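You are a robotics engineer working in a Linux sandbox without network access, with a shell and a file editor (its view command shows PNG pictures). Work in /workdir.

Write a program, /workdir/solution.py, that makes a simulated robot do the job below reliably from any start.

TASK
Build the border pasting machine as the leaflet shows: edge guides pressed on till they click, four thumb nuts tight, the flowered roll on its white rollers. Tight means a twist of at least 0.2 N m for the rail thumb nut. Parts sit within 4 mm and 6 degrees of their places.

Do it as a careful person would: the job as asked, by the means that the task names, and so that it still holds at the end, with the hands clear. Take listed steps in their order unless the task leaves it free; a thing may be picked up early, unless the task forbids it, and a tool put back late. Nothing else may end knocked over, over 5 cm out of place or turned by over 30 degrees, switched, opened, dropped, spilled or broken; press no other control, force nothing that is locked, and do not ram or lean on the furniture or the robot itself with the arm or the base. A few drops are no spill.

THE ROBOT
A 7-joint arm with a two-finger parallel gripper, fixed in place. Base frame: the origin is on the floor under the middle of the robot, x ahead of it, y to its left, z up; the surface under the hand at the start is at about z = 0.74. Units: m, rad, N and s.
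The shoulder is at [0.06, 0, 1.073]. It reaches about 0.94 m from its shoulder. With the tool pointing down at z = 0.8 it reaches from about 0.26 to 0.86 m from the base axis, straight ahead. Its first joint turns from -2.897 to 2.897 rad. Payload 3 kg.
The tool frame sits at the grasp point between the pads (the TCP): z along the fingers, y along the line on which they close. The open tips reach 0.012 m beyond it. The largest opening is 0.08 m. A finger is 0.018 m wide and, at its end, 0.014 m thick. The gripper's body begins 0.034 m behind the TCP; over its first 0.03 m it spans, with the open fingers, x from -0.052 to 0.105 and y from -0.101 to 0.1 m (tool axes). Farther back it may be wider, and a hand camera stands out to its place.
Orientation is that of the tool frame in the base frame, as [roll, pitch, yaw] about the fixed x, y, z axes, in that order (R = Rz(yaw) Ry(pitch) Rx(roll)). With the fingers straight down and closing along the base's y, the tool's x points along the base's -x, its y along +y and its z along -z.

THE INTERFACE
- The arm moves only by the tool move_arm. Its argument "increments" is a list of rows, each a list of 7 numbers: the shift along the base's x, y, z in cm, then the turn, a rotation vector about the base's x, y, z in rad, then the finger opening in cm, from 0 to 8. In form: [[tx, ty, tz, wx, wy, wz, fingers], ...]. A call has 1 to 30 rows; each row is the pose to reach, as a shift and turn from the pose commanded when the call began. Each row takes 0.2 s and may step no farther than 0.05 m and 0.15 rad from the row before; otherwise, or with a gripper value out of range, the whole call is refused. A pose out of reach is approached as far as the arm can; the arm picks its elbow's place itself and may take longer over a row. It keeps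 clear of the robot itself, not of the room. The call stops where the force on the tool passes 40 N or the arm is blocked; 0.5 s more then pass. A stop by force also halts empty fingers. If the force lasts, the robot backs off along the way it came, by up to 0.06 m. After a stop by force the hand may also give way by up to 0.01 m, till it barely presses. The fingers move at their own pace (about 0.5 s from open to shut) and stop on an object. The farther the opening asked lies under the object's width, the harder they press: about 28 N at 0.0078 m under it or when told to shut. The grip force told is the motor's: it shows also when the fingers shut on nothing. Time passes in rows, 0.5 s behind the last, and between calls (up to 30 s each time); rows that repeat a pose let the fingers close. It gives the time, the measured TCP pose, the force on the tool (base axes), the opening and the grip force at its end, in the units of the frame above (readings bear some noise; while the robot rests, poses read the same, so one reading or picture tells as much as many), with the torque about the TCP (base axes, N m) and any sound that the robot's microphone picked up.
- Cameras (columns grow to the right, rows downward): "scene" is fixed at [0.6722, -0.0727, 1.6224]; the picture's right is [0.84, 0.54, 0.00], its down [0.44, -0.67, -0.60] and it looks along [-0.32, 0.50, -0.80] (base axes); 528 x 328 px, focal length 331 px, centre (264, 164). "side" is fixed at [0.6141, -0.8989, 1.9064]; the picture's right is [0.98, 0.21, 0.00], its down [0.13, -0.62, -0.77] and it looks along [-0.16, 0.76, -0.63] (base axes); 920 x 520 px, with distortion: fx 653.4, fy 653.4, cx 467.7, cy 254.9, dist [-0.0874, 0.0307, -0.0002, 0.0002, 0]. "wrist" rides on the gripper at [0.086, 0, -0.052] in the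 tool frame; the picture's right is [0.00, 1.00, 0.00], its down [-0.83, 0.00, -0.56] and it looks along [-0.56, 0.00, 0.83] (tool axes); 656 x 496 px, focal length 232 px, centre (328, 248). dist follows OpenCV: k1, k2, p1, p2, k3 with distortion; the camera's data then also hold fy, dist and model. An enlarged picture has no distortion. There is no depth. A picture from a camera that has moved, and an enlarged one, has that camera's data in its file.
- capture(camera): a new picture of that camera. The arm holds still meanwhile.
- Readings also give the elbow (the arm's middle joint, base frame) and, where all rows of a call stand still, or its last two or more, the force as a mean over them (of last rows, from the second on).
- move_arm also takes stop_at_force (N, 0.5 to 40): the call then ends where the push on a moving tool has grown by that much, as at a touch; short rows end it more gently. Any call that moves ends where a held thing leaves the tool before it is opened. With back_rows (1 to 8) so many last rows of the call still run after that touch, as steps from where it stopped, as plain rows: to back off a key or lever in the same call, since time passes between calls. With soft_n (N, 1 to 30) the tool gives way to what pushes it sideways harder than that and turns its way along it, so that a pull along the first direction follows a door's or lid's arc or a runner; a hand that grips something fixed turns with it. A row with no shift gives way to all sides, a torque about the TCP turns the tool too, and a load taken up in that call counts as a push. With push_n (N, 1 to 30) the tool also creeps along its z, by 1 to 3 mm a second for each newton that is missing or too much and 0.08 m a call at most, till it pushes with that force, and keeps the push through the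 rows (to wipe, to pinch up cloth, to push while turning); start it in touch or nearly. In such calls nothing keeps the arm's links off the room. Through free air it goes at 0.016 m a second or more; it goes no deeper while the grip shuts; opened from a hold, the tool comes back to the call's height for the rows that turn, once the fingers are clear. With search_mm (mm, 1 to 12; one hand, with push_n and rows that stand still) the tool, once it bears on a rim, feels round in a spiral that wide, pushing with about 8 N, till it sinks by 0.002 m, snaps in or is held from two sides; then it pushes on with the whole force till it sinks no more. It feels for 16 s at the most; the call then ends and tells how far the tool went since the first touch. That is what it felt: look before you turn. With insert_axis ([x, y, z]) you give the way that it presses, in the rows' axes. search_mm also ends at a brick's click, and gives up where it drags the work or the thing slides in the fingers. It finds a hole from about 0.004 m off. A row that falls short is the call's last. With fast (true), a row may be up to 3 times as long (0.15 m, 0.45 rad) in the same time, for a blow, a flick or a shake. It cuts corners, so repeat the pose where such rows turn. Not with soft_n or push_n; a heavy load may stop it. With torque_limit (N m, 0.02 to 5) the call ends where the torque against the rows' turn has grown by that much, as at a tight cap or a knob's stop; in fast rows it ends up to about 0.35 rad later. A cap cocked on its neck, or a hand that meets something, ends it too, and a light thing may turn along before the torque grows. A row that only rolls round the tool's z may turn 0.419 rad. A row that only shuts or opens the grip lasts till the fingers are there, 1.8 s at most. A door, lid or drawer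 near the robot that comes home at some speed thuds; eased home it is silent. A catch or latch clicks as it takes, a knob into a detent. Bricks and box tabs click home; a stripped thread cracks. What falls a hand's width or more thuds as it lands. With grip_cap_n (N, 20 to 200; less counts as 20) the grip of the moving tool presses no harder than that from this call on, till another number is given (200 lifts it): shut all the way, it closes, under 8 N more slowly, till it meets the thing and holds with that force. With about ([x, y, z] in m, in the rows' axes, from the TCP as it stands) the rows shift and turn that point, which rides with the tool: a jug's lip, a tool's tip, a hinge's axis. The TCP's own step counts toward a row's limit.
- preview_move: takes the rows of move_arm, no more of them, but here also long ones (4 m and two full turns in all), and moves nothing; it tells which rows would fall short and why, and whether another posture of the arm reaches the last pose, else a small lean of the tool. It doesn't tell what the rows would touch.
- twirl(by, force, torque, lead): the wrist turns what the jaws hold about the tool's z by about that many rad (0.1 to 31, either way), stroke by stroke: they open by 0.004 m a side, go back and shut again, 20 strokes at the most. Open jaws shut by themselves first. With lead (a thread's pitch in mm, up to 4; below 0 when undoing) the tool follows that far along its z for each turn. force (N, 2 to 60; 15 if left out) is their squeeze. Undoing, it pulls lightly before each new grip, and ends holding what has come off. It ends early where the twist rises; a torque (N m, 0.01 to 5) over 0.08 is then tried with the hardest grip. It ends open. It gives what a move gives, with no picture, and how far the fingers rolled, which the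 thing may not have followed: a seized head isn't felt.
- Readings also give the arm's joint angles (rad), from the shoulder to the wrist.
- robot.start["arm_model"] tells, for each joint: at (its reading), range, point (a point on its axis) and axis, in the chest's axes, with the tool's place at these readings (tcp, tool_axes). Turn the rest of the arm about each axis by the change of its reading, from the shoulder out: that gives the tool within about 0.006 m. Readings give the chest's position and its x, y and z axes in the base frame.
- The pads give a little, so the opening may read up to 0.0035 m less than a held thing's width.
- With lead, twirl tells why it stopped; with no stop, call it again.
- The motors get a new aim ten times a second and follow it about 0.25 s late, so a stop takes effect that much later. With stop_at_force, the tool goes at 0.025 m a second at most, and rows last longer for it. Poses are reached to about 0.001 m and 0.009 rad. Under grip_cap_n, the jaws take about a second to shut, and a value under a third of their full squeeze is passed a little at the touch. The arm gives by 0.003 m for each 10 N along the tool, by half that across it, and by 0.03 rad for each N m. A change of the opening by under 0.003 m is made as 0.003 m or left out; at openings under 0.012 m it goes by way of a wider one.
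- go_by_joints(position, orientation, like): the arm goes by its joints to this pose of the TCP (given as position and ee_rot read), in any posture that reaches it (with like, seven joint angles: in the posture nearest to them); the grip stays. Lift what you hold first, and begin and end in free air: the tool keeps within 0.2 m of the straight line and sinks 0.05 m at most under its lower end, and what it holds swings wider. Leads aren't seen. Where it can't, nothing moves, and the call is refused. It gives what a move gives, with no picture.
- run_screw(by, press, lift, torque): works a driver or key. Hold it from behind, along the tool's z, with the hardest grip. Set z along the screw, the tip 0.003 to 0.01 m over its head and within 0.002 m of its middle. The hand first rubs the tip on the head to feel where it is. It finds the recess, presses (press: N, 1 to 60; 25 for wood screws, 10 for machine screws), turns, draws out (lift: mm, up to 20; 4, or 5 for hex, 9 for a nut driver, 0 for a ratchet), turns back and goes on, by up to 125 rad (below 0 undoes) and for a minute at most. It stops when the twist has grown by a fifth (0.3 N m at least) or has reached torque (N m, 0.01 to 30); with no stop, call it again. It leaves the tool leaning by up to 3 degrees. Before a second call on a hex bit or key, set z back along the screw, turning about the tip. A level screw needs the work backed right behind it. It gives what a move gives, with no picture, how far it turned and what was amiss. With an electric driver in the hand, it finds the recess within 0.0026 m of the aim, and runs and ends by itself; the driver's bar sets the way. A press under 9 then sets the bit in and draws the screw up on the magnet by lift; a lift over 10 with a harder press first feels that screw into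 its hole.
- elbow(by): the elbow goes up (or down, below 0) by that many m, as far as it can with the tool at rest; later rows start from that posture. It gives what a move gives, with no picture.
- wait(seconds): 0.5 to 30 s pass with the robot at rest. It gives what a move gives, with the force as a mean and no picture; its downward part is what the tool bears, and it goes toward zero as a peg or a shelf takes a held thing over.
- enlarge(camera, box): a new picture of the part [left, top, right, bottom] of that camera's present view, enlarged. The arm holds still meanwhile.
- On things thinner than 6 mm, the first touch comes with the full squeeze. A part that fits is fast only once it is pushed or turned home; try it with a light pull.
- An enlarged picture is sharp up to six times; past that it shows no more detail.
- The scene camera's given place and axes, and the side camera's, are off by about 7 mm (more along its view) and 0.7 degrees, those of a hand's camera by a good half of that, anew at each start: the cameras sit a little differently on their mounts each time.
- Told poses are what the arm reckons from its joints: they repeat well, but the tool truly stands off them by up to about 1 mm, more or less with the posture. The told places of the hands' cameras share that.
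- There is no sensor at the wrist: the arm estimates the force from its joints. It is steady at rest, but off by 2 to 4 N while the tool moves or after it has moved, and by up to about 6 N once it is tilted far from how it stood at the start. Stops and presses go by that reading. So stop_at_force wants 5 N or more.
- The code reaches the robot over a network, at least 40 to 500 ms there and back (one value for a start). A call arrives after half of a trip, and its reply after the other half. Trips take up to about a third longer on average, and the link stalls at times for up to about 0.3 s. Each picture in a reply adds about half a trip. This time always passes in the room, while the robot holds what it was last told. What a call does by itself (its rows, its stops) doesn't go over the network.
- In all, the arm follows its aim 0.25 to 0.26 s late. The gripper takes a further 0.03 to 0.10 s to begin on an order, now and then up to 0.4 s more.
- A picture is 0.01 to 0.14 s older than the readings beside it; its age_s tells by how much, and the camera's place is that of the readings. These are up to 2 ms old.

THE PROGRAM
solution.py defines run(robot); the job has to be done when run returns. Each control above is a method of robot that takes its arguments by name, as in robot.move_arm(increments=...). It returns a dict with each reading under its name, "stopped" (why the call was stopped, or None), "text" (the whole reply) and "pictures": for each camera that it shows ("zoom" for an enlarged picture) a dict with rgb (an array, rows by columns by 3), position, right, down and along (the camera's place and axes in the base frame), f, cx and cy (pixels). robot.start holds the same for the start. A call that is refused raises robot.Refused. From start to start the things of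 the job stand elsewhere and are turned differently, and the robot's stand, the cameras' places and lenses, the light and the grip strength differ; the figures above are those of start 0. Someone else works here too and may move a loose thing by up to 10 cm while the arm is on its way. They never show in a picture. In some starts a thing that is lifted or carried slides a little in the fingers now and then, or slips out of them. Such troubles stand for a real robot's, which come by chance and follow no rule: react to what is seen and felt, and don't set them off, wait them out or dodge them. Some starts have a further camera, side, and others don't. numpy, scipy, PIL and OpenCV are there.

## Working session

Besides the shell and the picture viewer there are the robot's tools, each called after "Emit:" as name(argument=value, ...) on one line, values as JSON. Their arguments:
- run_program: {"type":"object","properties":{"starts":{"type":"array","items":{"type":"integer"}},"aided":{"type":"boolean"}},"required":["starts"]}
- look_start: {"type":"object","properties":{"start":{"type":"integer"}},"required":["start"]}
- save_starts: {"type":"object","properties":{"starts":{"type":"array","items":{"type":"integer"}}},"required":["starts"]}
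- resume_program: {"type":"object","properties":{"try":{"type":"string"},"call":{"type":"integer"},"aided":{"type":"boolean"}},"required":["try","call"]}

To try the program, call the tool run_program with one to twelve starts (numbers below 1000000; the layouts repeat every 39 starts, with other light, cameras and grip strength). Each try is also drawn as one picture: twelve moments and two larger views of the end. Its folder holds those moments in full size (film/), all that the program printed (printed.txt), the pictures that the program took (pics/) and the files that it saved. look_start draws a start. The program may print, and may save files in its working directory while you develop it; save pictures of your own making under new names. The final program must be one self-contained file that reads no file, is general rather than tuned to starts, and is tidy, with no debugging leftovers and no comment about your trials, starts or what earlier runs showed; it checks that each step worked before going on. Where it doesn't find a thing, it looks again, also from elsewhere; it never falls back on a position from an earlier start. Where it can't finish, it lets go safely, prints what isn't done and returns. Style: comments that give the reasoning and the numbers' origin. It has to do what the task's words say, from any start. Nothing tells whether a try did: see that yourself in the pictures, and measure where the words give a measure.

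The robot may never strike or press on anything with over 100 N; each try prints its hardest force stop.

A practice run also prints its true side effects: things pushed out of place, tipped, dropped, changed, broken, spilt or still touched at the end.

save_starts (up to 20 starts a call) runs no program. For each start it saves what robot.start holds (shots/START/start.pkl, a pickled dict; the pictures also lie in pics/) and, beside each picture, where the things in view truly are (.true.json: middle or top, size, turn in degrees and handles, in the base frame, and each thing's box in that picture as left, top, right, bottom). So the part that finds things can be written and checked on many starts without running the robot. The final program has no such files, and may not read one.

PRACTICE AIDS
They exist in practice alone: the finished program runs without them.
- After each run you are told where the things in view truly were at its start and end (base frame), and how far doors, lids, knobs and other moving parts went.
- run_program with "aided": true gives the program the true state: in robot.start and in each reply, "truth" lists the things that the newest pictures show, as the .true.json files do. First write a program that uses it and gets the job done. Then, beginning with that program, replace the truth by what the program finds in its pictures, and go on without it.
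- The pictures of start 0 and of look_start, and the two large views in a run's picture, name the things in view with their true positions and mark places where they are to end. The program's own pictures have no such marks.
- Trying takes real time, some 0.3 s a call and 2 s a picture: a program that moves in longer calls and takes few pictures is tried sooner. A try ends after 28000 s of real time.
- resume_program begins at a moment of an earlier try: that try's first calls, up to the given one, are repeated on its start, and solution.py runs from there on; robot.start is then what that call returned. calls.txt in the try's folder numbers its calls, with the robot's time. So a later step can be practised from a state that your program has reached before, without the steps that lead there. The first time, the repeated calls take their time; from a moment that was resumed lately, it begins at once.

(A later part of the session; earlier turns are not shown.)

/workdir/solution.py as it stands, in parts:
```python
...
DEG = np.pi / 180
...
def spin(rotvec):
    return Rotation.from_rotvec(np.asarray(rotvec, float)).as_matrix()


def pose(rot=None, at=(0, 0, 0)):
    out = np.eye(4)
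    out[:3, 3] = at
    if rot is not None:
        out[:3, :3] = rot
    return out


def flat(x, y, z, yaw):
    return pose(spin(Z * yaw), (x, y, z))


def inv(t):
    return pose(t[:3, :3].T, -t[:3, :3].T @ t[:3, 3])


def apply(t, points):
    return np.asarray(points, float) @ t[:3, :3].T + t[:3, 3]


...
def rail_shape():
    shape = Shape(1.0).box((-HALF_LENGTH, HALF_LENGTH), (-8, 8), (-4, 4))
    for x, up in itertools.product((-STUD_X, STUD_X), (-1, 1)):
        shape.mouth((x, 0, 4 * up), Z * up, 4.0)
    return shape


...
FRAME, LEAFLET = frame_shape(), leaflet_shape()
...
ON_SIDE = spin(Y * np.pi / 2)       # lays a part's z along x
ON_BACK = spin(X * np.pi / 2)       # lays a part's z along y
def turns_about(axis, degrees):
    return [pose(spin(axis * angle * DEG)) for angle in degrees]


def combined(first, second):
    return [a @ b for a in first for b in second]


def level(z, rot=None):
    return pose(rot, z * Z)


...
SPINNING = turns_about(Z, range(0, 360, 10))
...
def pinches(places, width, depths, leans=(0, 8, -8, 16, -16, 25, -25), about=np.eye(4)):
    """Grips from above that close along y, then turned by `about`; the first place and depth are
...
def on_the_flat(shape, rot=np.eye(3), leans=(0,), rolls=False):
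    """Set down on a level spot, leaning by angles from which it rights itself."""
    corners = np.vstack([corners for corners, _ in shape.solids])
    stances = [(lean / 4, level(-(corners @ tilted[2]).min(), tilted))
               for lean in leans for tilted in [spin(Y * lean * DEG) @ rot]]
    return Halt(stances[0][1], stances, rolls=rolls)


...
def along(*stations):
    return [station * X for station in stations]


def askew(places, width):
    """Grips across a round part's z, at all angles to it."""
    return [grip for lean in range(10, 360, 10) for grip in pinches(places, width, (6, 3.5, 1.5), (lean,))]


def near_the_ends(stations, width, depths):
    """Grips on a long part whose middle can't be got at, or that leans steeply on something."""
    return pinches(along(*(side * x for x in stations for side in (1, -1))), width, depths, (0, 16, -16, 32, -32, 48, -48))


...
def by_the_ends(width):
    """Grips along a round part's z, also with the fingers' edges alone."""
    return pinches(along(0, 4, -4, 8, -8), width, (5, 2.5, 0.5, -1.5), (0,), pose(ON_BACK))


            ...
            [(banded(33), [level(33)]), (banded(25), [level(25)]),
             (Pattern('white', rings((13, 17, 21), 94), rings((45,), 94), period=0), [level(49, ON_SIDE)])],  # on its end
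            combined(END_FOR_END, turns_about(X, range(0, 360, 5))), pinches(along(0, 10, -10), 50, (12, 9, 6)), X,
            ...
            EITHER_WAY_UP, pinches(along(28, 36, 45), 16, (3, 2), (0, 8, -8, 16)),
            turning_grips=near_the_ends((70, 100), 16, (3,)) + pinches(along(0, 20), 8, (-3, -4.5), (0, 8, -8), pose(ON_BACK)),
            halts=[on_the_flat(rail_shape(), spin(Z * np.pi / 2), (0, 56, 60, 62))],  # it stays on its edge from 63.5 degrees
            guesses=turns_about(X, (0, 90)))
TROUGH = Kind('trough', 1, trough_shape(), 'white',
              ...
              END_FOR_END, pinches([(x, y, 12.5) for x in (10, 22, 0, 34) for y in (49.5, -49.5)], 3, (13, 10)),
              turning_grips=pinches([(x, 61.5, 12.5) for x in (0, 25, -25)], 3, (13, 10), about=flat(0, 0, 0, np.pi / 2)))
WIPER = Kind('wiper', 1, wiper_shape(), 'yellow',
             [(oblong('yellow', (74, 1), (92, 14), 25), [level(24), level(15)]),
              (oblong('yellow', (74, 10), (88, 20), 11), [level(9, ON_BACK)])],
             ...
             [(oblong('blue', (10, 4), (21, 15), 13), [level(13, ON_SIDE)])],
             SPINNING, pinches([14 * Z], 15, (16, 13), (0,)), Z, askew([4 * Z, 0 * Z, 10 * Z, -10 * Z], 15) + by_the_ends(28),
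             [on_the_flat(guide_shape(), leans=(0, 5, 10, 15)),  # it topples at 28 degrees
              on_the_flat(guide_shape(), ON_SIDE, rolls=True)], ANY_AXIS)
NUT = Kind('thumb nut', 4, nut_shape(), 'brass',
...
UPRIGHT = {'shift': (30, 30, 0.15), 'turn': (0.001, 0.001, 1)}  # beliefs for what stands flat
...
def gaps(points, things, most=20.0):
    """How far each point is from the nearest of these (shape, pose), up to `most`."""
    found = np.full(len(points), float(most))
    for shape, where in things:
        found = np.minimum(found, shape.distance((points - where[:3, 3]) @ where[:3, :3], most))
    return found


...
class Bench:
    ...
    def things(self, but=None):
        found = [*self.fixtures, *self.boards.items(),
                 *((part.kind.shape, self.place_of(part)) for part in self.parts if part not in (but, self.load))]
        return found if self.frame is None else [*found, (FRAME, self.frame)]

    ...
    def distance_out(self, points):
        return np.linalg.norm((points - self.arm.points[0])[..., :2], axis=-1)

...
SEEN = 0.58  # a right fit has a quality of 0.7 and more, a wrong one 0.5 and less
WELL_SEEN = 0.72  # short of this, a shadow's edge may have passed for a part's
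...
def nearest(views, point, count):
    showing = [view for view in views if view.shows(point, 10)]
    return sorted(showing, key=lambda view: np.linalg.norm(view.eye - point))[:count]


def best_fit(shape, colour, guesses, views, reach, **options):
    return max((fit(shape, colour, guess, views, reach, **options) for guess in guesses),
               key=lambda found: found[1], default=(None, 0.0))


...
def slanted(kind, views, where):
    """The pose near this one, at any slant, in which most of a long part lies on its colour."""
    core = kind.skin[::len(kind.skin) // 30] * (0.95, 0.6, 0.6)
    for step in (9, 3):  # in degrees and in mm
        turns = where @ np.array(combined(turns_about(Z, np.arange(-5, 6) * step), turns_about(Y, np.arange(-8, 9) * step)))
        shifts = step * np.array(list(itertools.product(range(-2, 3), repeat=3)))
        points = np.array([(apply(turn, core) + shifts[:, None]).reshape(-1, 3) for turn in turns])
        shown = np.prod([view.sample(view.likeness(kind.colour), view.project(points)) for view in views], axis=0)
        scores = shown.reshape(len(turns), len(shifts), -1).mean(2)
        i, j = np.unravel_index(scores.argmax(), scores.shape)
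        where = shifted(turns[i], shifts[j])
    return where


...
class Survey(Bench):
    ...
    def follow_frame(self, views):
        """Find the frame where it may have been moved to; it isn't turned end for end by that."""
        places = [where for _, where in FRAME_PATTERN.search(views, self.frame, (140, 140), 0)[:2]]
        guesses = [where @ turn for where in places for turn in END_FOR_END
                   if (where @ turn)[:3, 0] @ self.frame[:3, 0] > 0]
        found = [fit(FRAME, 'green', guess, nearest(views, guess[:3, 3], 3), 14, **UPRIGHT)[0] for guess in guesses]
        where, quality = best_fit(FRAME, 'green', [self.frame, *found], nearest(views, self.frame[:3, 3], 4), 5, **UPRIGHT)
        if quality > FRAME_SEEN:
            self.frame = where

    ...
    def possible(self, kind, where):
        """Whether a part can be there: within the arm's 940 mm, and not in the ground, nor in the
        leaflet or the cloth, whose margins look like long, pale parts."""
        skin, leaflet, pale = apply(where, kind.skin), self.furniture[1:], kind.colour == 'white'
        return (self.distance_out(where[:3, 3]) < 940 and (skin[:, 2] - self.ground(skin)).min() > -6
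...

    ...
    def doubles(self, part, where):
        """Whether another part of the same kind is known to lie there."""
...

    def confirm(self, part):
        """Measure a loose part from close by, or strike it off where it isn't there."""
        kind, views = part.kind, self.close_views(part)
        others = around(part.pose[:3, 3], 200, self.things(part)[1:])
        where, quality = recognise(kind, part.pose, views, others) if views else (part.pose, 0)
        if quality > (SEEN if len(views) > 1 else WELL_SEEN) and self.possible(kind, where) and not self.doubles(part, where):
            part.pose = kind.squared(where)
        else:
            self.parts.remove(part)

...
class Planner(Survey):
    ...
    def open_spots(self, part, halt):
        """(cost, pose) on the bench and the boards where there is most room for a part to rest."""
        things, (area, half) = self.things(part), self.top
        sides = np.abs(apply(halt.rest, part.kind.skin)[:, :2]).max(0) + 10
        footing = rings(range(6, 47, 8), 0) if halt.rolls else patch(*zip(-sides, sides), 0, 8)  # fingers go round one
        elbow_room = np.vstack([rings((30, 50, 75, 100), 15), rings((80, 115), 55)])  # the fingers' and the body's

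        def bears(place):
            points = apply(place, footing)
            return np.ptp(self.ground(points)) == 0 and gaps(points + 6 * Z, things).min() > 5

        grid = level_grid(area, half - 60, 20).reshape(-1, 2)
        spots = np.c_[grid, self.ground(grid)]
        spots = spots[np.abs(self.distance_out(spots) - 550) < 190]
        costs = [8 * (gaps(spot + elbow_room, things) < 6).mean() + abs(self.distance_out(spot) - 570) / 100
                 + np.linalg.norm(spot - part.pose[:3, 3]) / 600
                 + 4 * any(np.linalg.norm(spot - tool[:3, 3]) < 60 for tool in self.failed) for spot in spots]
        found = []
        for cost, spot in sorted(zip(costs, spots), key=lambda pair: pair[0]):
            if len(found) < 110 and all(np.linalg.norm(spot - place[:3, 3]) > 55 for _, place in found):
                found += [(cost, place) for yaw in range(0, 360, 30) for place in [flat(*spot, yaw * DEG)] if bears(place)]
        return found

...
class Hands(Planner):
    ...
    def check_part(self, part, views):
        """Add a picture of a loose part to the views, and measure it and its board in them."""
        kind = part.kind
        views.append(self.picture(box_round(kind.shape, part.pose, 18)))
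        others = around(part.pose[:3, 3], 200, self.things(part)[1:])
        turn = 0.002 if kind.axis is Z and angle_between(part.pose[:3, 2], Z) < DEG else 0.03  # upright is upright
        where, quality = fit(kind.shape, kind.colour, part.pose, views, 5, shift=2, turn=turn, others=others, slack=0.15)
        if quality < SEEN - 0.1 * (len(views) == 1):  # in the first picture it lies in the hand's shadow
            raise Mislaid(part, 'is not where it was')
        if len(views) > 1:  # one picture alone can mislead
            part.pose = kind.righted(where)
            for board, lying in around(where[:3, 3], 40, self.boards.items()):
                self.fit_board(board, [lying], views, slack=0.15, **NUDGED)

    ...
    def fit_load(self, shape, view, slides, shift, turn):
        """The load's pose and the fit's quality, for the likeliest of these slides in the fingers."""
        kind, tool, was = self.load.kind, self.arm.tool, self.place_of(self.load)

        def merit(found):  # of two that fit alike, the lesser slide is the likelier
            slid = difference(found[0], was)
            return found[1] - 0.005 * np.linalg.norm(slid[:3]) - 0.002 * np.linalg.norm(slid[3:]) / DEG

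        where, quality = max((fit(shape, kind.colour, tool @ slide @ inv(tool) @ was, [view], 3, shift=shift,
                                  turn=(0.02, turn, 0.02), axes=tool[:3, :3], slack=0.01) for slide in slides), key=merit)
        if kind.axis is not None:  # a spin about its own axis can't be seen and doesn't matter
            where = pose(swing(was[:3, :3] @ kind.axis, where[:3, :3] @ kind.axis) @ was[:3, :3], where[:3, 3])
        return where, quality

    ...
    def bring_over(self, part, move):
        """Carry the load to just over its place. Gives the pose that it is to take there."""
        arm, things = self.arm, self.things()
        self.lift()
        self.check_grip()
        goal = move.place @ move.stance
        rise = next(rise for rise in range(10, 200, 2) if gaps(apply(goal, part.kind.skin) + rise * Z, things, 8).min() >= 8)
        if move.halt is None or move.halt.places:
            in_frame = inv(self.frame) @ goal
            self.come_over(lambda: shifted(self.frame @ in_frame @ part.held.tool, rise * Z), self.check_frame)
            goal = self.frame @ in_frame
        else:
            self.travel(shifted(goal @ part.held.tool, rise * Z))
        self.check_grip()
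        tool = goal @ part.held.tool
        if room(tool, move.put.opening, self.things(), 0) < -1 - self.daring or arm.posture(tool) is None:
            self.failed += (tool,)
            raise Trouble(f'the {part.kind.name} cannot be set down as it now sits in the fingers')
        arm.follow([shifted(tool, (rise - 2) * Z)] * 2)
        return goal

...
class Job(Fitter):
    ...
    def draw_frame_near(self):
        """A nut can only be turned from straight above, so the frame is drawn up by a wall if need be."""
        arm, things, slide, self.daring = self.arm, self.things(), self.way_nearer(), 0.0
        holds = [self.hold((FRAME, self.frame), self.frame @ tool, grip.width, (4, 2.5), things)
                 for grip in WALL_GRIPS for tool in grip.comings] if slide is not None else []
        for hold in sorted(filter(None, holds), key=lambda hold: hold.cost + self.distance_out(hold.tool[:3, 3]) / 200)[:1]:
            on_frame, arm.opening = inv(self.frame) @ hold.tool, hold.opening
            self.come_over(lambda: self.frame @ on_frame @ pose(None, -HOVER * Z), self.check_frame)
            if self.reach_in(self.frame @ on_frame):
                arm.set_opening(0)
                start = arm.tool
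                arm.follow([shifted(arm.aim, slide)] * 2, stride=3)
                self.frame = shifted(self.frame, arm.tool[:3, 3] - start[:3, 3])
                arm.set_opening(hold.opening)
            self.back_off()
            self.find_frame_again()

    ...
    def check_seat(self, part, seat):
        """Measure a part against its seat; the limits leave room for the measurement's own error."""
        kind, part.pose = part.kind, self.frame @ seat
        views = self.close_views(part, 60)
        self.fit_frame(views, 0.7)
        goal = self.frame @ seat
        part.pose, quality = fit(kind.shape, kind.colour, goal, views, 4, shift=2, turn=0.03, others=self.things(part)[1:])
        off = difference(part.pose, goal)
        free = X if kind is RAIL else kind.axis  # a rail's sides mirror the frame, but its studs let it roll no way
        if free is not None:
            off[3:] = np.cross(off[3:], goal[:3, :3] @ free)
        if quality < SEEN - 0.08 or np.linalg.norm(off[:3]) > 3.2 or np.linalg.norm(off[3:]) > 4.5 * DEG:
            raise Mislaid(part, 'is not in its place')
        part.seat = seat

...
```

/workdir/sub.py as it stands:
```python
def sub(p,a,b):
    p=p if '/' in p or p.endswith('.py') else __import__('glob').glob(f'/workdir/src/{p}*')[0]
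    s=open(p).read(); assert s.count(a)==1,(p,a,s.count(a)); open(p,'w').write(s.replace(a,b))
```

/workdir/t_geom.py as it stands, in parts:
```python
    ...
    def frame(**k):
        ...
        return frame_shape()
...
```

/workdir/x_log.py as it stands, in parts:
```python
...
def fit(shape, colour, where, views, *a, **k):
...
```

```bash
cd /workdir; cp -r src src_bak12; cat > e10.py <<'E'
from sub import sub
sub('28',"""    return pinches(along(*(side * x for x in stations for side in (1, -1))), width, depths, (0, 16, -16, 32, -32, 48, -48))
""","""    places = along(*(side * x for x in stations for side in (1, -1)))
    return pinches(places, width, depths, (0, 16, -16, 32, -32, 48, -48))
""")
sub('28',"""[level(49, ON_SIDE)])],  # on its end""","""[level(49, ON_SIDE)])],  # on end""")
sub('28',"""            turning_grips=near_the_ends((70, 100), 16, (3,)) + pinches(along(0, 20), 8, (-3, -4.5), (0, 8, -8), pose(ON_BACK)),
            halts=[on_the_flat(rail_shape(), spin(Z * np.pi / 2), (0, 56, 60, 62))],  # it stays on its edge from 63.5 degrees
""","""            turning_grips=(near_the_ends((70, 100), 16, (3,))
                           + pinches(along(0, 20), 8, (-3, -4.5), (0, 8, -8), pose(ON_BACK))),
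            # It stays on its edge from 63.5 degrees.
            halts=[on_the_flat(rail_shape(), spin(Z * np.pi / 2), (0, 56, 60, 62))],
""")
sub('28',"""              turning_grips=pinches([(x, 61.5, 12.5) for x in (0, 25, -25)], 3, (13, 10), about=flat(0, 0, 0, np.pi / 2)))
""","""              turning_grips=pinches([(x, 61.5, 12.5) for x in (0, 25, -25)], 3, (13, 10),
                                    about=flat(0, 0, 0, np.pi / 2)))
""")
sub('28',"""             SPINNING, pinches([14 * Z], 15, (16, 13), (0,)), Z, askew([4 * Z, 0 * Z, 10 * Z, -10 * Z], 15) + by_the_ends(28),
""","""             SPINNING, pinches([14 * Z], 15, (16, 13), (0,)), Z,
             askew([4 * Z, 0 * Z, 10 * Z, -10 * Z], 15) + by_the_ends(28),
""")
sub('45',"""        turns = where @ np.array(combined(turns_about(Z, np.arange(-5, 6) * step), turns_about(Y, np.arange(-8, 9) * step)))
""","""        headings, slants = turns_about(Z, np.arange(-5, 6) * step), turns_about(Y, np.arange(-8, 9) * step)
        turns = where @ np.array(combined(headings, slants))
""")
sub('45',"""        where, quality = best_fit(FRAME, 'green', [self.frame, *found], nearest(views, self.frame[:3, 3], 4), 5, **UPRIGHT)
""","""        views = nearest(views, self.frame[:3, 3], 4)
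        where, quality = best_fit(FRAME, 'green', [self.frame, *found], views, 5, **UPRIGHT)
""")
sub('45',"""        if quality > (SEEN if len(views) > 1 else WELL_SEEN) and self.possible(kind, where) and not self.doubles(part, where):
""","""        seen = quality > (SEEN if len(views) > 1 else WELL_SEEN)
        if seen and self.possible(kind, where) and not self.doubles(part, where):
""")
sub('50',"""                found += [(cost, place) for yaw in range(0, 360, 30) for place in [flat(*spot, yaw * DEG)] if bears(place)]
""","""                places = [flat(*spot, yaw * DEG) for yaw in range(0, 360, 30)]
                found += [(cost, place) for place in places if bears(place)]
""")
sub('60',"""        where, quality = fit(kind.shape, kind.colour, part.pose, views, 5, shift=2, turn=turn, others=others, slack=0.15)
""","""        where, quality = fit(kind.shape, kind.colour, part.pose, views, 5, shift=2, turn=turn,
                             others=others, slack=0.15)
""")
sub('60',"""        where, quality = max((fit(shape, kind.colour, tool @ slide @ inv(tool) @ was, [view], 3, shift=shift,
                                  turn=(0.02, turn, 0.02), axes=tool[:3, :3], slack=0.01) for slide in slides), key=merit)
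""","""        fits = [fit(shape, kind.colour, tool @ slide @ inv(tool) @ was, [view], 3, shift=shift,
                    turn=(0.02, turn, 0.02), axes=tool[:3, :3], slack=0.01) for slide in slides]
        where, quality = max(fits, key=merit)
""")
sub('60',"""        rise = next(rise for rise in range(10, 200, 2) if gaps(apply(goal, part.kind.skin) + rise * Z, things, 8).min() >= 8)
""","""        skin = apply(goal, part.kind.skin)
        rise = next(rise for rise in range(10, 200, 2) if gaps(skin + rise * Z, things, 8).min() >= 8)
""")
sub('70',"""        for hold in sorted(filter(None, holds), key=lambda hold: hold.cost + self.distance_out(hold.tool[:3, 3]) / 200)[:1]:
""","""        holds = sorted(filter(None, holds), key=lambda hold: hold.cost + self.distance_out(hold.tool[:3, 3]) / 200)
        for hold in holds[:1]:
""")
sub('70',"""        part.pose, quality = fit(kind.shape, kind.colour, goal, views, 4, shift=2, turn=0.03, others=self.things(part)[1:])
""","""        others = self.things(part)[1:]
        part.pose, quality = fit(kind.shape, kind.colour, goal, views, 4, shift=2, turn=0.03, others=others)
""")
E
python e10.py; python build.py; awk 'length>120' solution.py; python -c "import solution"; cat build.py; cat x_log.py x_run.py | head -120
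```

```text
import glob,sys
src=''.join(open(f).read() for f in sorted(glob.glob('/workdir/src/*.py')))
open('/workdir/core.py','w').write(src)
extra=''.join('\n\n'+open(f).read() for f in sys.argv[1:])
open('/workdir/solution.py','w').write(src+extra)
# ---- development only
import pickle, time, sys
LOG = {'n': 0, 'truth': {}, 'quiet': False, 'tools': {}}
import builtins
def print(*a, **k):
    line = ' '.join(map(str, a))
    with open('log.txt', 'a') as f: f.write(line + '\n')
    if line.startswith(('The ', 'Stopped', 'calls')): builtins.print(line[:200])
def r1(v, n=1): return np.round(np.asarray(v, float), n).tolist()
KEYS = ('time', 'position', 'ee_rot', 'contact', 'moment', 'gripper', 'finger_', 'joint', 'elbow', 'chest')
class Spy:
    def __init__(self, robot): self.robot, self.start = robot, robot.start
    def __getattr__(self, name):
        def call(**k):
            r = getattr(self.robot, name)(**k); LOG['n'] += 1
            for t in r.get('truth', ()): LOG['truth'][(t['name'], tuple(np.round(t['centre'], 2)))] = t
            if name == 'enlarge':
                LOG['pic'] = LOG['n']; LOG['tools'][LOG['n']] = LOG['last']; pickle.dump(LOG['tools'], open('tools.pkl', 'wb'))
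            if 'position' in r: LOG['last'] = (r['position'], r['ee_rot'], r['gripper_width'])
            if name == 'enlarge': pass
            elif 'position' in r and name != 'wait':
                opts = {a: b for a, b in k.items() if a != 'increments'}
                if set(opts) - {'stop_at_force'} or r['stopped'] or 'heard' in r['text']:
                    print(f"   #{LOG['n']} {name} rows={len(k.get('increments', ()))} {opts} t={r['time']:.0f} z={r['position'][2]*1000:.1f} F={r1(r['contact_force'])} w={r['gripper_width']*1000:.1f} q3={r['joint angles'][2]:.2f} {str(r['stopped'] or '')[:90]}", [l for l in r['text'].split('\n') if ':' not in l or l.startswith('heard') or name == 'twirl' and not l.startswith(KEYS)] or '')
            return r
        return call
_fit = fit
def fit(shape, colour, where, views, *a, **k):
    w, q = _fit(shape, colour, where, views, *a, **k)
    caller = sys._getframe(1).f_code.co_name
    if caller not in ('<genexpr>', '<listcomp>', 'samples', 'take_stock', 'stand_frame', 'check_grip', 'follow_frame'):
        ax = k.get('axes', np.eye(3)); d = difference(w, where)
        print(f"   fit {caller} {colour} pic{LOG.get('pic')} n={len(views)} q={q:.2f} d={r1(d[:3] @ ax)} r={r1(d[3:] @ ax / DEG)}")
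        if LOG.get('draw') and caller != 'recognise':
            for i, v in enumerate(views):
                im = np.clip(v.rgb, 0, 255).astype(np.uint8).copy(); e = Edges(v, shape, colour, w, 1.0, k.get('others', ()))
                for p in (e.pixels if e.count else ()): cv2.circle(im, (int((p[0]-.5)*16), int((p[1]-.5)*16)), 14, (255, 0, 255), -1, cv2.LINE_AA, 4)
                cv2.imwrite(f"fit_{LOG.get('pic'):04d}_{i}_{caller}.jpg", im[..., ::-1])
    return w, q
def desc(h):
    t, y = tilt_and_yaw(h.tool); l = h.tool[:3, :3].T @ t
    return '[%.1f x%d y%d o%d]' % (h.cost, round(l[0] / DEG), round(l[1] / DEG), h.opening)
def dump(b, name):
    shapes = {id(s): n for n, s in dict(BENCH_SLAB=BENCH_SLAB, LEAFLET=LEAFLET, ROLLER_BOARD=ROLLER_BOARD, RAIL_BOARD=RAIL_BOARD).items()}
    pickle.dump(dict(n=LOG['n'], frame=b.frame, top=b.top, mount=b.camera.mount, seat=b.camera.seat, balance=b.camera.balance, opening=b.arm.opening,
                     boards=[(shapes[id(s)], w) for s, w in b.boards.items()], fixtures=[(shapes.get(id(s)) or s.solids[0][0], w) for s, w in b.fixtures],
                     parts=[(KINDS.index(p.kind), p.pose, p.seat) for p in b.parts]), open(name, 'wb'))
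def restore(b, st):
    b.frame, b.top = st['frame'], st['top']; b.camera.mount, b.camera.seat, b.camera.balance = st['mount'], st['seat'], st['balance']
    b.furniture = [(globals()[s], w) for s, w in st['fixtures'] if isinstance(s, str)]; b.heaps = [Shape().solid(s) for s, w in st['fixtures'] if not isinstance(s, str)]; b.parts = []; b.arm.opening = st['opening']
    b.boards = {globals()[s]: w for s, w in st['boards']}
    for k, w, seat in st['parts']:
        b.parts.append(Part(KINDS[k], w)); b.parts[-1].seat = seat

_check_grip = 0
_fit_load = Hands.fit_load
def fit_load(self, shape, view, slides, shift, turn):
    w, q = _fit_load(self, shape, view, slides, shift, turn); d = difference(inv(self.arm.tool) @ w, inv(self.load.held.tool))
    how = 'learn' if shift[0] == 1 else ('imprint' if isinstance(shape, Imprint) else 'model') + ('' if shift[2] == 2 else '-fixed')
    print(f"   grip pic{LOG['pic']} q={q:.2f} d={r1(d[:3])} r={r1(d[3:] / DEG)} w={self.arm.width:.1f} {how}")
    return w, q
Hands.fit_load = fit_load
_fit_board = Survey.fit_board
def fit_board(self, board, guesses, views, **k):
    was = self.boards.get(board); _fit_board(self, board, guesses, views, **k)
    if was is not None and self.boards[board] is not was: print('   board', r1(difference(self.boards[board], was)[[0, 1, 5]] * [1, 1, 57.3]))
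Survey.fit_board = fit_board
_picture = Camera.picture
def picture(self, points):
    LOG['view'] = _picture(self, points); return LOG['view']
Camera.picture = picture

def resume(robot, d, s, w, cls=None):
    class F: start = pickle.load(open(f'/workdir/shots/{s % 39}/start.pkl', 'rb'))
    b = (cls or Hands)(F); b.arm.robot = Spy(robot); b.arm.note(b.arm.robot.wait(seconds=0.5)); b.arm.aim = b.arm.tool
    restore(b, pickle.load(open(f'/workdir/runs/{d}/{w}', 'rb'))); return b
_tighten = Fitter.tighten
def tighten(self):
    seen, send = [], self.arm.send
    def spy(*a, **k): r = send(*a, **k); seen.append((self.arm.twist, difference(self.arm.tool, self.arm.aim)[5] / 0.03)); return r
    self.arm.send = spy
    try: t = _tighten(self)
    finally: del self.arm.send
    seen = np.array(seen[-37:]); idle = seen[:7].mean(0)
    print('   tighten', round(t, 2), 'idle', r1(idle, 2), 'sd', r1(seen[:7].std(0), 2), 'Mz', r1(seen[8:-1, 0] - idle[0], 2), 'lag', r1(seen[8:-1, 1] - idle[1], 2)); return t
Fitter.tighten = tighten
_choose = Job.choose
def choose(self, kind, seat):
    t = time.time(); part, m = _choose(self, kind, seat)
    kind = part.kind; print(kind.name, 'g%.1f' % m.grip.cost if m.grip else 'shove: ' + str(r1((m.put.tool - m.pick.tool)[:2, 3], 0)), desc(m.pick), desc(m.put), ('halt%d' % (kind.halts.index(m.halt) if m.halt in kind.halts else 9)) if m.halt else 'seat', 'daring', self.daring, 'call', LOG['n'], '%.0fs' % (time.time() - t), 'at', r1(part.pose[:3, 3], 0))
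    return part, m
Job.choose = choose
_build_in = Job.build_in
def build_in(self, kind, seat):
    i = [k for k, s in enumerate(STEPS) if s[1] is seat][0]
    if i: dump(self, f'w_{i}.pkl'); print(f'== step {i} {kind.name} from call', LOG['n'])
    try: _build_in(self, kind, seat)
    except Exception:
        import traceback; print(traceback.format_exc()[-1500:]); dump(self, 'w_end.pkl'); raise
Job.build_in = build_in
_take_stock = Survey.take_stock
def take_stock(self):
    _take_stock(self); dump(self, 'w_stock.pkl'); print('== step 0 trough from call', LOG['n'])
    print('   stock', {k.name: self.missing(k) for k in KINDS if self.missing(k)}, 'boards', len(self.boards), 'fixtures', len(self.fixtures), 'mount', r1(difference(self.camera.mount, np.eye(4)) * [1, 1, 1, 57.3, 57.3, 57.3]))
Survey.take_stock = take_stock
_way_nearer = Job.way_nearer
def way_nearer(self):
    s = _way_nearer(self); r = self.distance_out(apply(self.frame, STUDS)).max()
    if r > FARTHEST: print('draw: r %.0f' % r, s if s is None else r1(s), 'call', LOG['n'])
    return s
Job.way_nearer = way_nearer
_lower = Fitter.lower
def lower(self, goal, early=0.0):
    try: _lower(self, goal, early)
    finally: print('   lowered', r1(difference(self.arm.tool, goal @ self.load.held.tool)[:3]), 'F', r1(self.arm.force))
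Fitter.lower = lower
_run = run
def run(robot):
    spy = Spy(robot); spy.Refused = robot.Refused; t = time.time()
    _run(spy); print('calls', LOG['n'], 'real %.0f s' % (time.time() - t))
```

```bash
cd /workdir; md5sum solution.py
```

```text
f54058743deb8bde7a2a52d92b341ba5  solution.py
```

Emit:
run_program(starts=[156,82,83,84,85,86])

```text
start 156: the program ran to its end; ended at 2567 s after 924 calls; force stops 0; side effects: none; picture: runs/043_start156/film.png
truly, at the start (base frame, m): pasting machine frame middle [0.293, 0.471, 0.789], turned -155.0 degrees; ribbed paste roller middle [0.001, 0.736, 0.776], turned -48.0 degrees; press roller middle [0.039, 0.692, 0.764], turned -48.0 degrees; idler roller middle [0.071, 0.657, 0.762], turned -48.0 degrees; idler roller middle [0.102, 0.622, 0.762], turned -48.0 degrees; wiper bar middle [0.134, 0.586, 0.764], turned -48.0 degrees; flowered border roll middle [0.134, 0.804, 0.773], turned -48.0 degrees; paste trough middle [0.629, 0.282, 0.76], turned 103.0 degrees; keeper rail middle [0.462, 0.23, 0.76], turned -42.0 degrees; keeper rail middle [0.491, 0.262, 0.76], turned -42.0 degrees; edge guide middle [0.25, 0.658, 0.755], turned 175.0 degrees; edge guide middle [0.144, 0.546, 0.751], turned 0.0 degrees; rail thumb nut middle [0.551, 0.419, 0.755], turned 40.0 degrees; rail thumb nut middle [0.407, 0.212, 0.755], turned -42.0 degrees; rail thumb nut middle [0.449, 0.156, 0.755], turned 101.0 degrees; rail thumb nut middle [0.509, 0.107, 0.755], turned 117.0 degrees
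truly, at the end (base frame, m): pasting machine frame middle [0.292, 0.469, 0.789], turned -155.0 degrees; ribbed paste roller middle [0.247, 0.449, 0.783], turned -155.0 degrees; press roller middle [0.271, 0.46, 0.803], turned -155.0 degrees; idler roller middle [0.333, 0.489, 0.79], turned -155.0 degrees; idler roller middle [0.372, 0.507, 0.79], turned 25.0 degrees; wiper bar middle [0.223, 0.438, 0.798], turned 25.0 degrees; flowered border roll middle [0.353, 0.499, 0.815], turned 25.0 degrees; paste trough middle [0.244, 0.449, 0.763], turned -155.0 degrees; keeper rail middle [0.262, 0.533, 0.819], turned 25.0 degrees; keeper rail middle [0.322, 0.406, 0.819], turned -155.0 degrees; edge guide middle [0.284, 0.524, 0.802], turned 22.0 degrees; edge guide middle [0.329, 0.428, 0.802], turned 149.0 degrees; rail thumb nut middle [0.368, 0.582, 0.83], turned 28.0 degrees; rail thumb nut middle [0.157, 0.484, 0.83], turned 56.0 degrees; rail thumb nut middle [0.216, 0.357, 0.83], turned 111.0 degrees; rail thumb nut middle [0.427, 0.454, 0.83], turned 134.0 degrees
The machine is built.

start 82: the program ran to its end; ended at 2396 s after 863 calls; force stops 0; side effects: none; picture: runs/043_start82/film.png
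truly, at the start (base frame, m): pasting machine frame middle [0.392, 0.426, 0.789], turned 46.0 degrees; ribbed paste roller middle [0.057, 0.63, 0.776], turned -42.0 degrees; press roller middle [0.1, 0.591, 0.764], turned -42.0 degrees; idler roller middle [0.136, 0.559, 0.762], turned -42.0 degrees; idler roller middle [0.17, 0.528, 0.762], turned -42.0 degrees; wiper bar middle [0.206, 0.496, 0.764], turned -42.0 degrees; flowered border roll middle [0.182, 0.712, 0.773], turned -42.0 degrees; paste trough middle [0.68, 0.245, 0.76], turned 24.0 degrees; keeper rail middle [0.547, 0.186, 0.76], turned -45.0 degrees; keeper rail middle [0.577, 0.216, 0.76], turned -45.0 degrees; edge guide middle [0.301, 0.709, 0.747], turned -123.0 degrees; edge guide middle [0.317, 0.578, 0.755], turned -37.0 degrees; rail thumb nut middle [0.597, 0.326, 0.755], turned -171.0 degrees; rail thumb nut middle [0.544, 0.302, 0.755], turned -134.0 degrees; rail thumb nut middle [0.558, 0.372, 0.755], turned -155.0 degrees; rail thumb nut middle [0.519, 0.128, 0.755], turned -16.0 degrees
truly, at the end (base frame, m): pasting machine frame middle [0.392, 0.425, 0.789], turned 45.0 degrees; ribbed paste roller middle [0.426, 0.461, 0.783], turned 46.0 degrees; press roller middle [0.409, 0.442, 0.803], turned 45.0 degrees; idler roller middle [0.33, 0.363, 0.79], turned 46.0 degrees; idler roller middle [0.36, 0.393, 0.79], turned 45.0 degrees; wiper bar middle [0.445, 0.479, 0.798], turned 45.0 degrees; flowered border roll middle [0.344, 0.378, 0.815], turned 46.0 degrees; paste trough middle [0.428, 0.463, 0.763], turned 45.0 degrees; keeper rail middle [0.442, 0.376, 0.819], turned -134.0 degrees; keeper rail middle [0.342, 0.474, 0.819], turned -135.0 degrees; edge guide middle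 [0.343, 0.451, 0.802], turned -166.0 degrees; edge guide middle [0.418, 0.377, 0.802], turned -23.0 degrees; rail thumb nut middle [0.523, 0.459, 0.83], turned 170.0 degrees; rail thumb nut middle [0.26, 0.392, 0.83], turned -161.0 degrees; rail thumb nut middle [0.423, 0.557, 0.83], turned 147.0 degrees; rail thumb nut middle [0.36, 0.293, 0.83], turned -21.0 degrees
The machine is built.

start 83: the program ran to its end; ended at 2232 s after 977 calls; force stops 0; side effects: none; picture: runs/043_start83/film.png
truly, at the start (base frame, m): pasting machine frame middle [0.399, 0.504, 0.789], turned -54.0 degrees; ribbed paste roller middle [0.031, 0.695, 0.776], turned -48.0 degrees; press roller middle [0.069, 0.652, 0.764], turned -48.0 degrees; idler roller middle [0.101, 0.616, 0.762], turned -48.0 degrees; idler roller middle [0.132, 0.582, 0.762], turned -48.0 degrees; wiper bar middle [0.164, 0.546, 0.764], turned -48.0 degrees; flowered border roll middle [0.164, 0.764, 0.773], turned -48.0 degrees; paste trough middle [0.645, 0.283, 0.76], turned -147.0 degrees; keeper rail middle [0.503, 0.2, 0.76], turned -45.0 degrees; keeper rail middle [0.534, 0.23, 0.76], turned -45.0 degrees; edge guide middle [0.254, 0.668, 0.755], turned -51.0 degrees; edge guide middle [0.307, 0.665, 0.755], turned -119.0 degrees; rail thumb nut middle [0.438, 0.182, 0.755], turned 129.0 degrees; rail thumb nut middle [0.561, 0.37, 0.755], turned 102.0 degrees; rail thumb nut middle [0.404, 0.233, 0.755], turned 167.0 degrees; rail thumb nut middle [0.572, 0.075, 0.751], turned 0.0 degrees
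truly, at the end (base frame, m): pasting machine frame middle [0.398, 0.504, 0.789], turned -54.0 degrees; ribbed paste roller middle [0.428, 0.464, 0.783], turned 126.0 degrees; press roller middle [0.412, 0.486, 0.803], turned 126.0 degrees; idler roller middle [0.347, 0.576, 0.79], turned -54.0 degrees; idler roller middle [0.371, 0.541, 0.79], turned -53.0 degrees; wiper bar middle [0.444, 0.443, 0.798], turned -54.0 degrees; flowered border roll middle [0.359, 0.558, 0.815], turned -54.0 degrees; paste trough middle [0.43, 0.463, 0.763], turned 126.0 degrees; keeper rail middle [0.342, 0.462, 0.819], turned -54.0 degrees; keeper rail middle [0.455, 0.546, 0.819], turned -54.0 degrees; edge guide middle [0.346, 0.485, 0.802], turned 33.0 degrees; edge guide middle [0.431, 0.548, 0.802], turned 39.0 degrees; rail thumb nut middle [0.523, 0.452, 0.83], turned 151.0 degrees; rail thumb nut middle [0.273, 0.556, 0.83], turned 128.0 degrees; rail thumb nut middle [0.411, 0.369, 0.83], turned -150.0 degrees; rail thumb nut middle [0.386, 0.639, 0.83], turned 123.0 degrees
white roller: the arm was held up on its way (stopped in row 4: the held thing left the tool; the commanded pose is now the measured one)
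The machine is built.

start 84: the program ran to its end; ended at 2080 s after 953 calls; force stops 0; side effects: none; picture: runs/043_start84/film.png
truly, at the start (base frame, m): pasting machine frame middle [0.384, 0.433, 0.789], turned 141.0 degrees; ribbed paste roller middle [0.113, 0.703, 0.776], turned -47.0 degrees; press roller middle [0.153, 0.661, 0.764], turned -47.0 degrees; idler roller middle [0.185, 0.626, 0.762], turned -47.0 degrees; idler roller middle [0.217, 0.592, 0.762], turned -47.0 degrees; wiper bar middle [0.249, 0.557, 0.764], turned -47.0 degrees; flowered border roll middle [0.245, 0.774, 0.773], turned -47.0 degrees; paste trough middle [0.634, 0.309, 0.76], turned -43.0 degrees; keeper rail middle [0.553, 0.194, 0.76], turned -43.0 degrees; keeper rail middle [0.583, 0.226, 0.76], turned -43.0 degrees; edge guide middle [0.375, 0.623, 0.751], turned -95.0 degrees; edge guide middle [0.13, 0.78, 0.751], turned 84.0 degrees; rail thumb nut middle [0.572, 0.115, 0.755], turned -66.0 degrees; rail thumb nut middle [0.686, 0.187, 0.755], turned 149.0 degrees; rail thumb nut middle [0.624, 0.064, 0.749], turned -125.0 degrees; rail thumb nut middle [0.719, 0.242, 0.755], turned 64.0 degrees
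truly, at the end (base frame, m): pasting machine frame middle [0.384, 0.432, 0.789], turned 141.0 degrees; ribbed paste roller middle [0.345, 0.463, 0.783], turned -39.0 degrees; press roller middle [0.366, 0.447, 0.803], turned -39.0 degrees; idler roller middle [0.453, 0.377, 0.79], turned -39.0 degrees; idler roller middle [0.42, 0.404, 0.79], turned -39.0 degrees; wiper bar middle [0.325, 0.48, 0.798], turned -39.0 degrees; flowered border roll middle [0.437, 0.391, 0.815], turned -39.0 degrees; paste trough middle [0.344, 0.465, 0.763], turned 141.0 degrees; keeper rail middle [0.341, 0.377, 0.819], turned -39.0 degrees; keeper rail middle [0.429, 0.486, 0.819], turned -39.0 degrees; edge guide middle [0.363, 0.381, 0.802], turned -73.0 degrees; edge guide middle [0.43, 0.463, 0.802], turned -35.0 degrees; rail thumb nut middle [0.518, 0.413, 0.83], turned 0.0 degrees; rail thumb nut middle [0.338, 0.559, 0.83], turned -143.0 degrees; rail thumb nut middle [0.25, 0.45, 0.83], turned -23.0 degrees; rail thumb nut middle [0.431, 0.304, 0.83], turned 115.0 degrees
rail: the arm was held up on its way (stopped in row 10: the held thing left the tool; the commanded pose is now the measured one)
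rail: the rail lies otherwise than was planned for
The machine is built.

start 85: the program ran to its end; ended at 2454 s after 993 calls; force stops 0; side effects: none; picture: runs/043_start85/film.png
truly, at the start (base frame, m): pasting machine frame middle [0.475, 0.475, 0.789], turned -153.0 degrees; ribbed paste roller middle [0.147, 0.741, 0.776], turned -53.0 degrees; press roller middle [0.183, 0.695, 0.764], turned -53.0 degrees; idler roller middle [0.212, 0.657, 0.762], turned -53.0 degrees; idler roller middle [0.239, 0.62, 0.762], turned -53.0 degrees; wiper bar middle [0.268, 0.582, 0.764], turned -53.0 degrees; flowered border roll middle [0.286, 0.799, 0.773], turned -53.0 degrees; paste trough middle [0.769, 0.301, 0.76], turned -137.0 degrees; keeper rail middle [0.614, 0.234, 0.76], turned -44.0 degrees; keeper rail middle [0.644, 0.265, 0.76], turned -44.0 degrees; edge guide middle [0.403, 0.791, 0.748], turned -127.0 degrees; edge guide middle [0.379, 0.701, 0.755], turned 82.0 degrees; rail thumb nut middle [0.619, 0.402, 0.755], turned 14.0 degrees; rail thumb nut middle [0.652, 0.437, 0.755], turned 159.0 degrees; rail thumb nut middle [0.594, 0.123, 0.747], turned -144.0 degrees; rail thumb nut middle [0.533, 0.258, 0.755], turned 15.0 degrees
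truly, at the end (base frame, m): pasting machine frame middle [0.474, 0.474, 0.789], turned -153.0 degrees; ribbed paste roller middle [0.43, 0.451, 0.783], turned -153.0 degrees; press roller middle [0.453, 0.463, 0.803], turned 27.0 degrees; idler roller middle [0.552, 0.515, 0.79], turned -153.0 degrees; idler roller middle [0.515, 0.495, 0.79], turned 27.0 degrees; wiper bar middle [0.406, 0.439, 0.798], turned 27.0 degrees; flowered border roll middle [0.533, 0.505, 0.815], turned 27.0 degrees; paste trough middle [0.428, 0.451, 0.763], turned -153.0 degrees; keeper rail middle [0.506, 0.412, 0.819], turned -153.0 degrees; keeper rail middle [0.442, 0.537, 0.819], turned -153.0 degrees; edge guide middle [0.512, 0.434, 0.802], turned 87.0 degrees; edge guide middle [0.463, 0.528, 0.802], turned 167.0 degrees; rail thumb nut middle [0.403, 0.358, 0.83], turned -3.0 degrees; rail thumb nut middle [0.338, 0.482, 0.83], turned -102.0 degrees; rail thumb nut middle [0.609, 0.465, 0.83], turned -126.0 degrees; rail thumb nut middle [0.544, 0.589, 0.83], turned 30.0 degrees
white roller: the arm was held up on its way (stopped in row 5: the held thing left the tool; the commanded pose is now the measured one)
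thumb nut: the thumb nut has slipped out of the fingers
The machine is built.

start 86: the program ran to its end; ended at 3034 s after 1275 calls; force stops 0; side effects: none; picture: runs/043_start86/film.png
truly, at the start (base frame, m): pasting machine frame middle [0.376, 0.404, 0.789], turned -42.0 degrees; ribbed paste roller middle [0.049, 0.636, 0.776], turned -44.0 degrees; press roller middle [0.091, 0.596, 0.764], turned -44.0 degrees; idler roller middle [0.125, 0.563, 0.762], turned -44.0 degrees; idler roller middle [0.158, 0.53, 0.762], turned -44.0 degrees; wiper bar middle [0.257, 0.503, 0.749], turned 67.0 degrees; flowered border roll middle [0.177, 0.714, 0.773], turned -44.0 degrees; paste trough middle [0.699, 0.294, 0.76], turned -61.0 degrees; keeper rail middle [0.54, 0.148, 0.76], turned -42.0 degrees; keeper rail middle [0.569, 0.18, 0.76], turned -42.0 degrees; edge guide middle [0.396, 0.587, 0.748], turned -3.0 degrees; edge guide middle [0.283, 0.613, 0.755], turned -77.0 degrees; rail thumb nut middle [0.59, 0.411, 0.747], turned 70.0 degrees; rail thumb nut middle [0.412, 0.18, 0.755], turned 70.0 degrees; rail thumb nut middle [0.525, 0.042, 0.753], turned 136.0 degrees; rail thumb nut middle [0.517, 0.305, 0.755], turned -121.0 degrees
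truly, at the end (base frame, m): pasting machine frame middle [0.373, 0.403, 0.789], turned -42.0 degrees; ribbed paste roller middle [0.411, 0.369, 0.783], turned 137.0 degrees; press roller middle [0.39, 0.387, 0.803], turned -42.0 degrees; idler roller middle [0.309, 0.463, 0.79], turned -42.0 degrees; idler roller middle [0.34, 0.434, 0.79], turned -42.0 degrees; wiper bar middle [0.43, 0.351, 0.798], turned -43.0 degrees; flowered border roll middle [0.324, 0.448, 0.815], turned -42.0 degrees; paste trough middle [0.412, 0.368, 0.763], turned -42.0 degrees; keeper rail middle [0.421, 0.455, 0.819], turned -43.0 degrees; keeper rail middle [0.325, 0.351, 0.819], turned -42.0 degrees; edge guide middle [0.397, 0.452, 0.802], turned -174.0 degrees; edge guide middle [0.326, 0.374, 0.802], turned 81.0 degrees; rail thumb nut middle [0.24, 0.429, 0.83], turned 135.0 degrees; rail thumb nut middle [0.412, 0.273, 0.83], turned 94.0 degrees; rail thumb nut middle [0.506, 0.376, 0.83], turned -147.0 degrees; rail thumb nut middle [0.335, 0.532, 0.83], turned -144.0 degrees
wiper: the arm was held up on its way (stopped in row 6: the held thing left the tool; the commanded pose is now the measured one)
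thumb nut: no thumb nut was found that the fingers can get at
thumb nut: no thumb nut was found that the fingers can get at
thumb nut: no thumb nut was found that the fingers can get at
The machine is built.
```

```bash
cd /workdir; md5sum solution.py; ls runs/043_start86 | head -20; ls runs/043_start86/pics | wc -l; cat runs/043_start86/printed.txt; wc -l runs/043_start86/calls.txt; head -5 runs/043_start86/calls.txt
```

```text
f54058743deb8bde7a2a52d92b341ba5  solution.py
calls.txt
film
film.png
pics
printed.txt
solution.py
644
wiper: the arm was held up on its way (stopped in row 6: the held thing left the tool; the commanded pose is now the measured one)
thumb nut: no thumb nut was found that the fingers can get at
thumb nut: no thumb nut was found that the fingers can get at
thumb nut: no thumb nut was found that the fingers can get at
The machine is built.
1275 runs/043_start86/calls.txt
1 5.2 s move_arm
2 6.4 s wait
3 6.5 s enlarge
4 10.1 s move_arm
5 11.2 s wait
```

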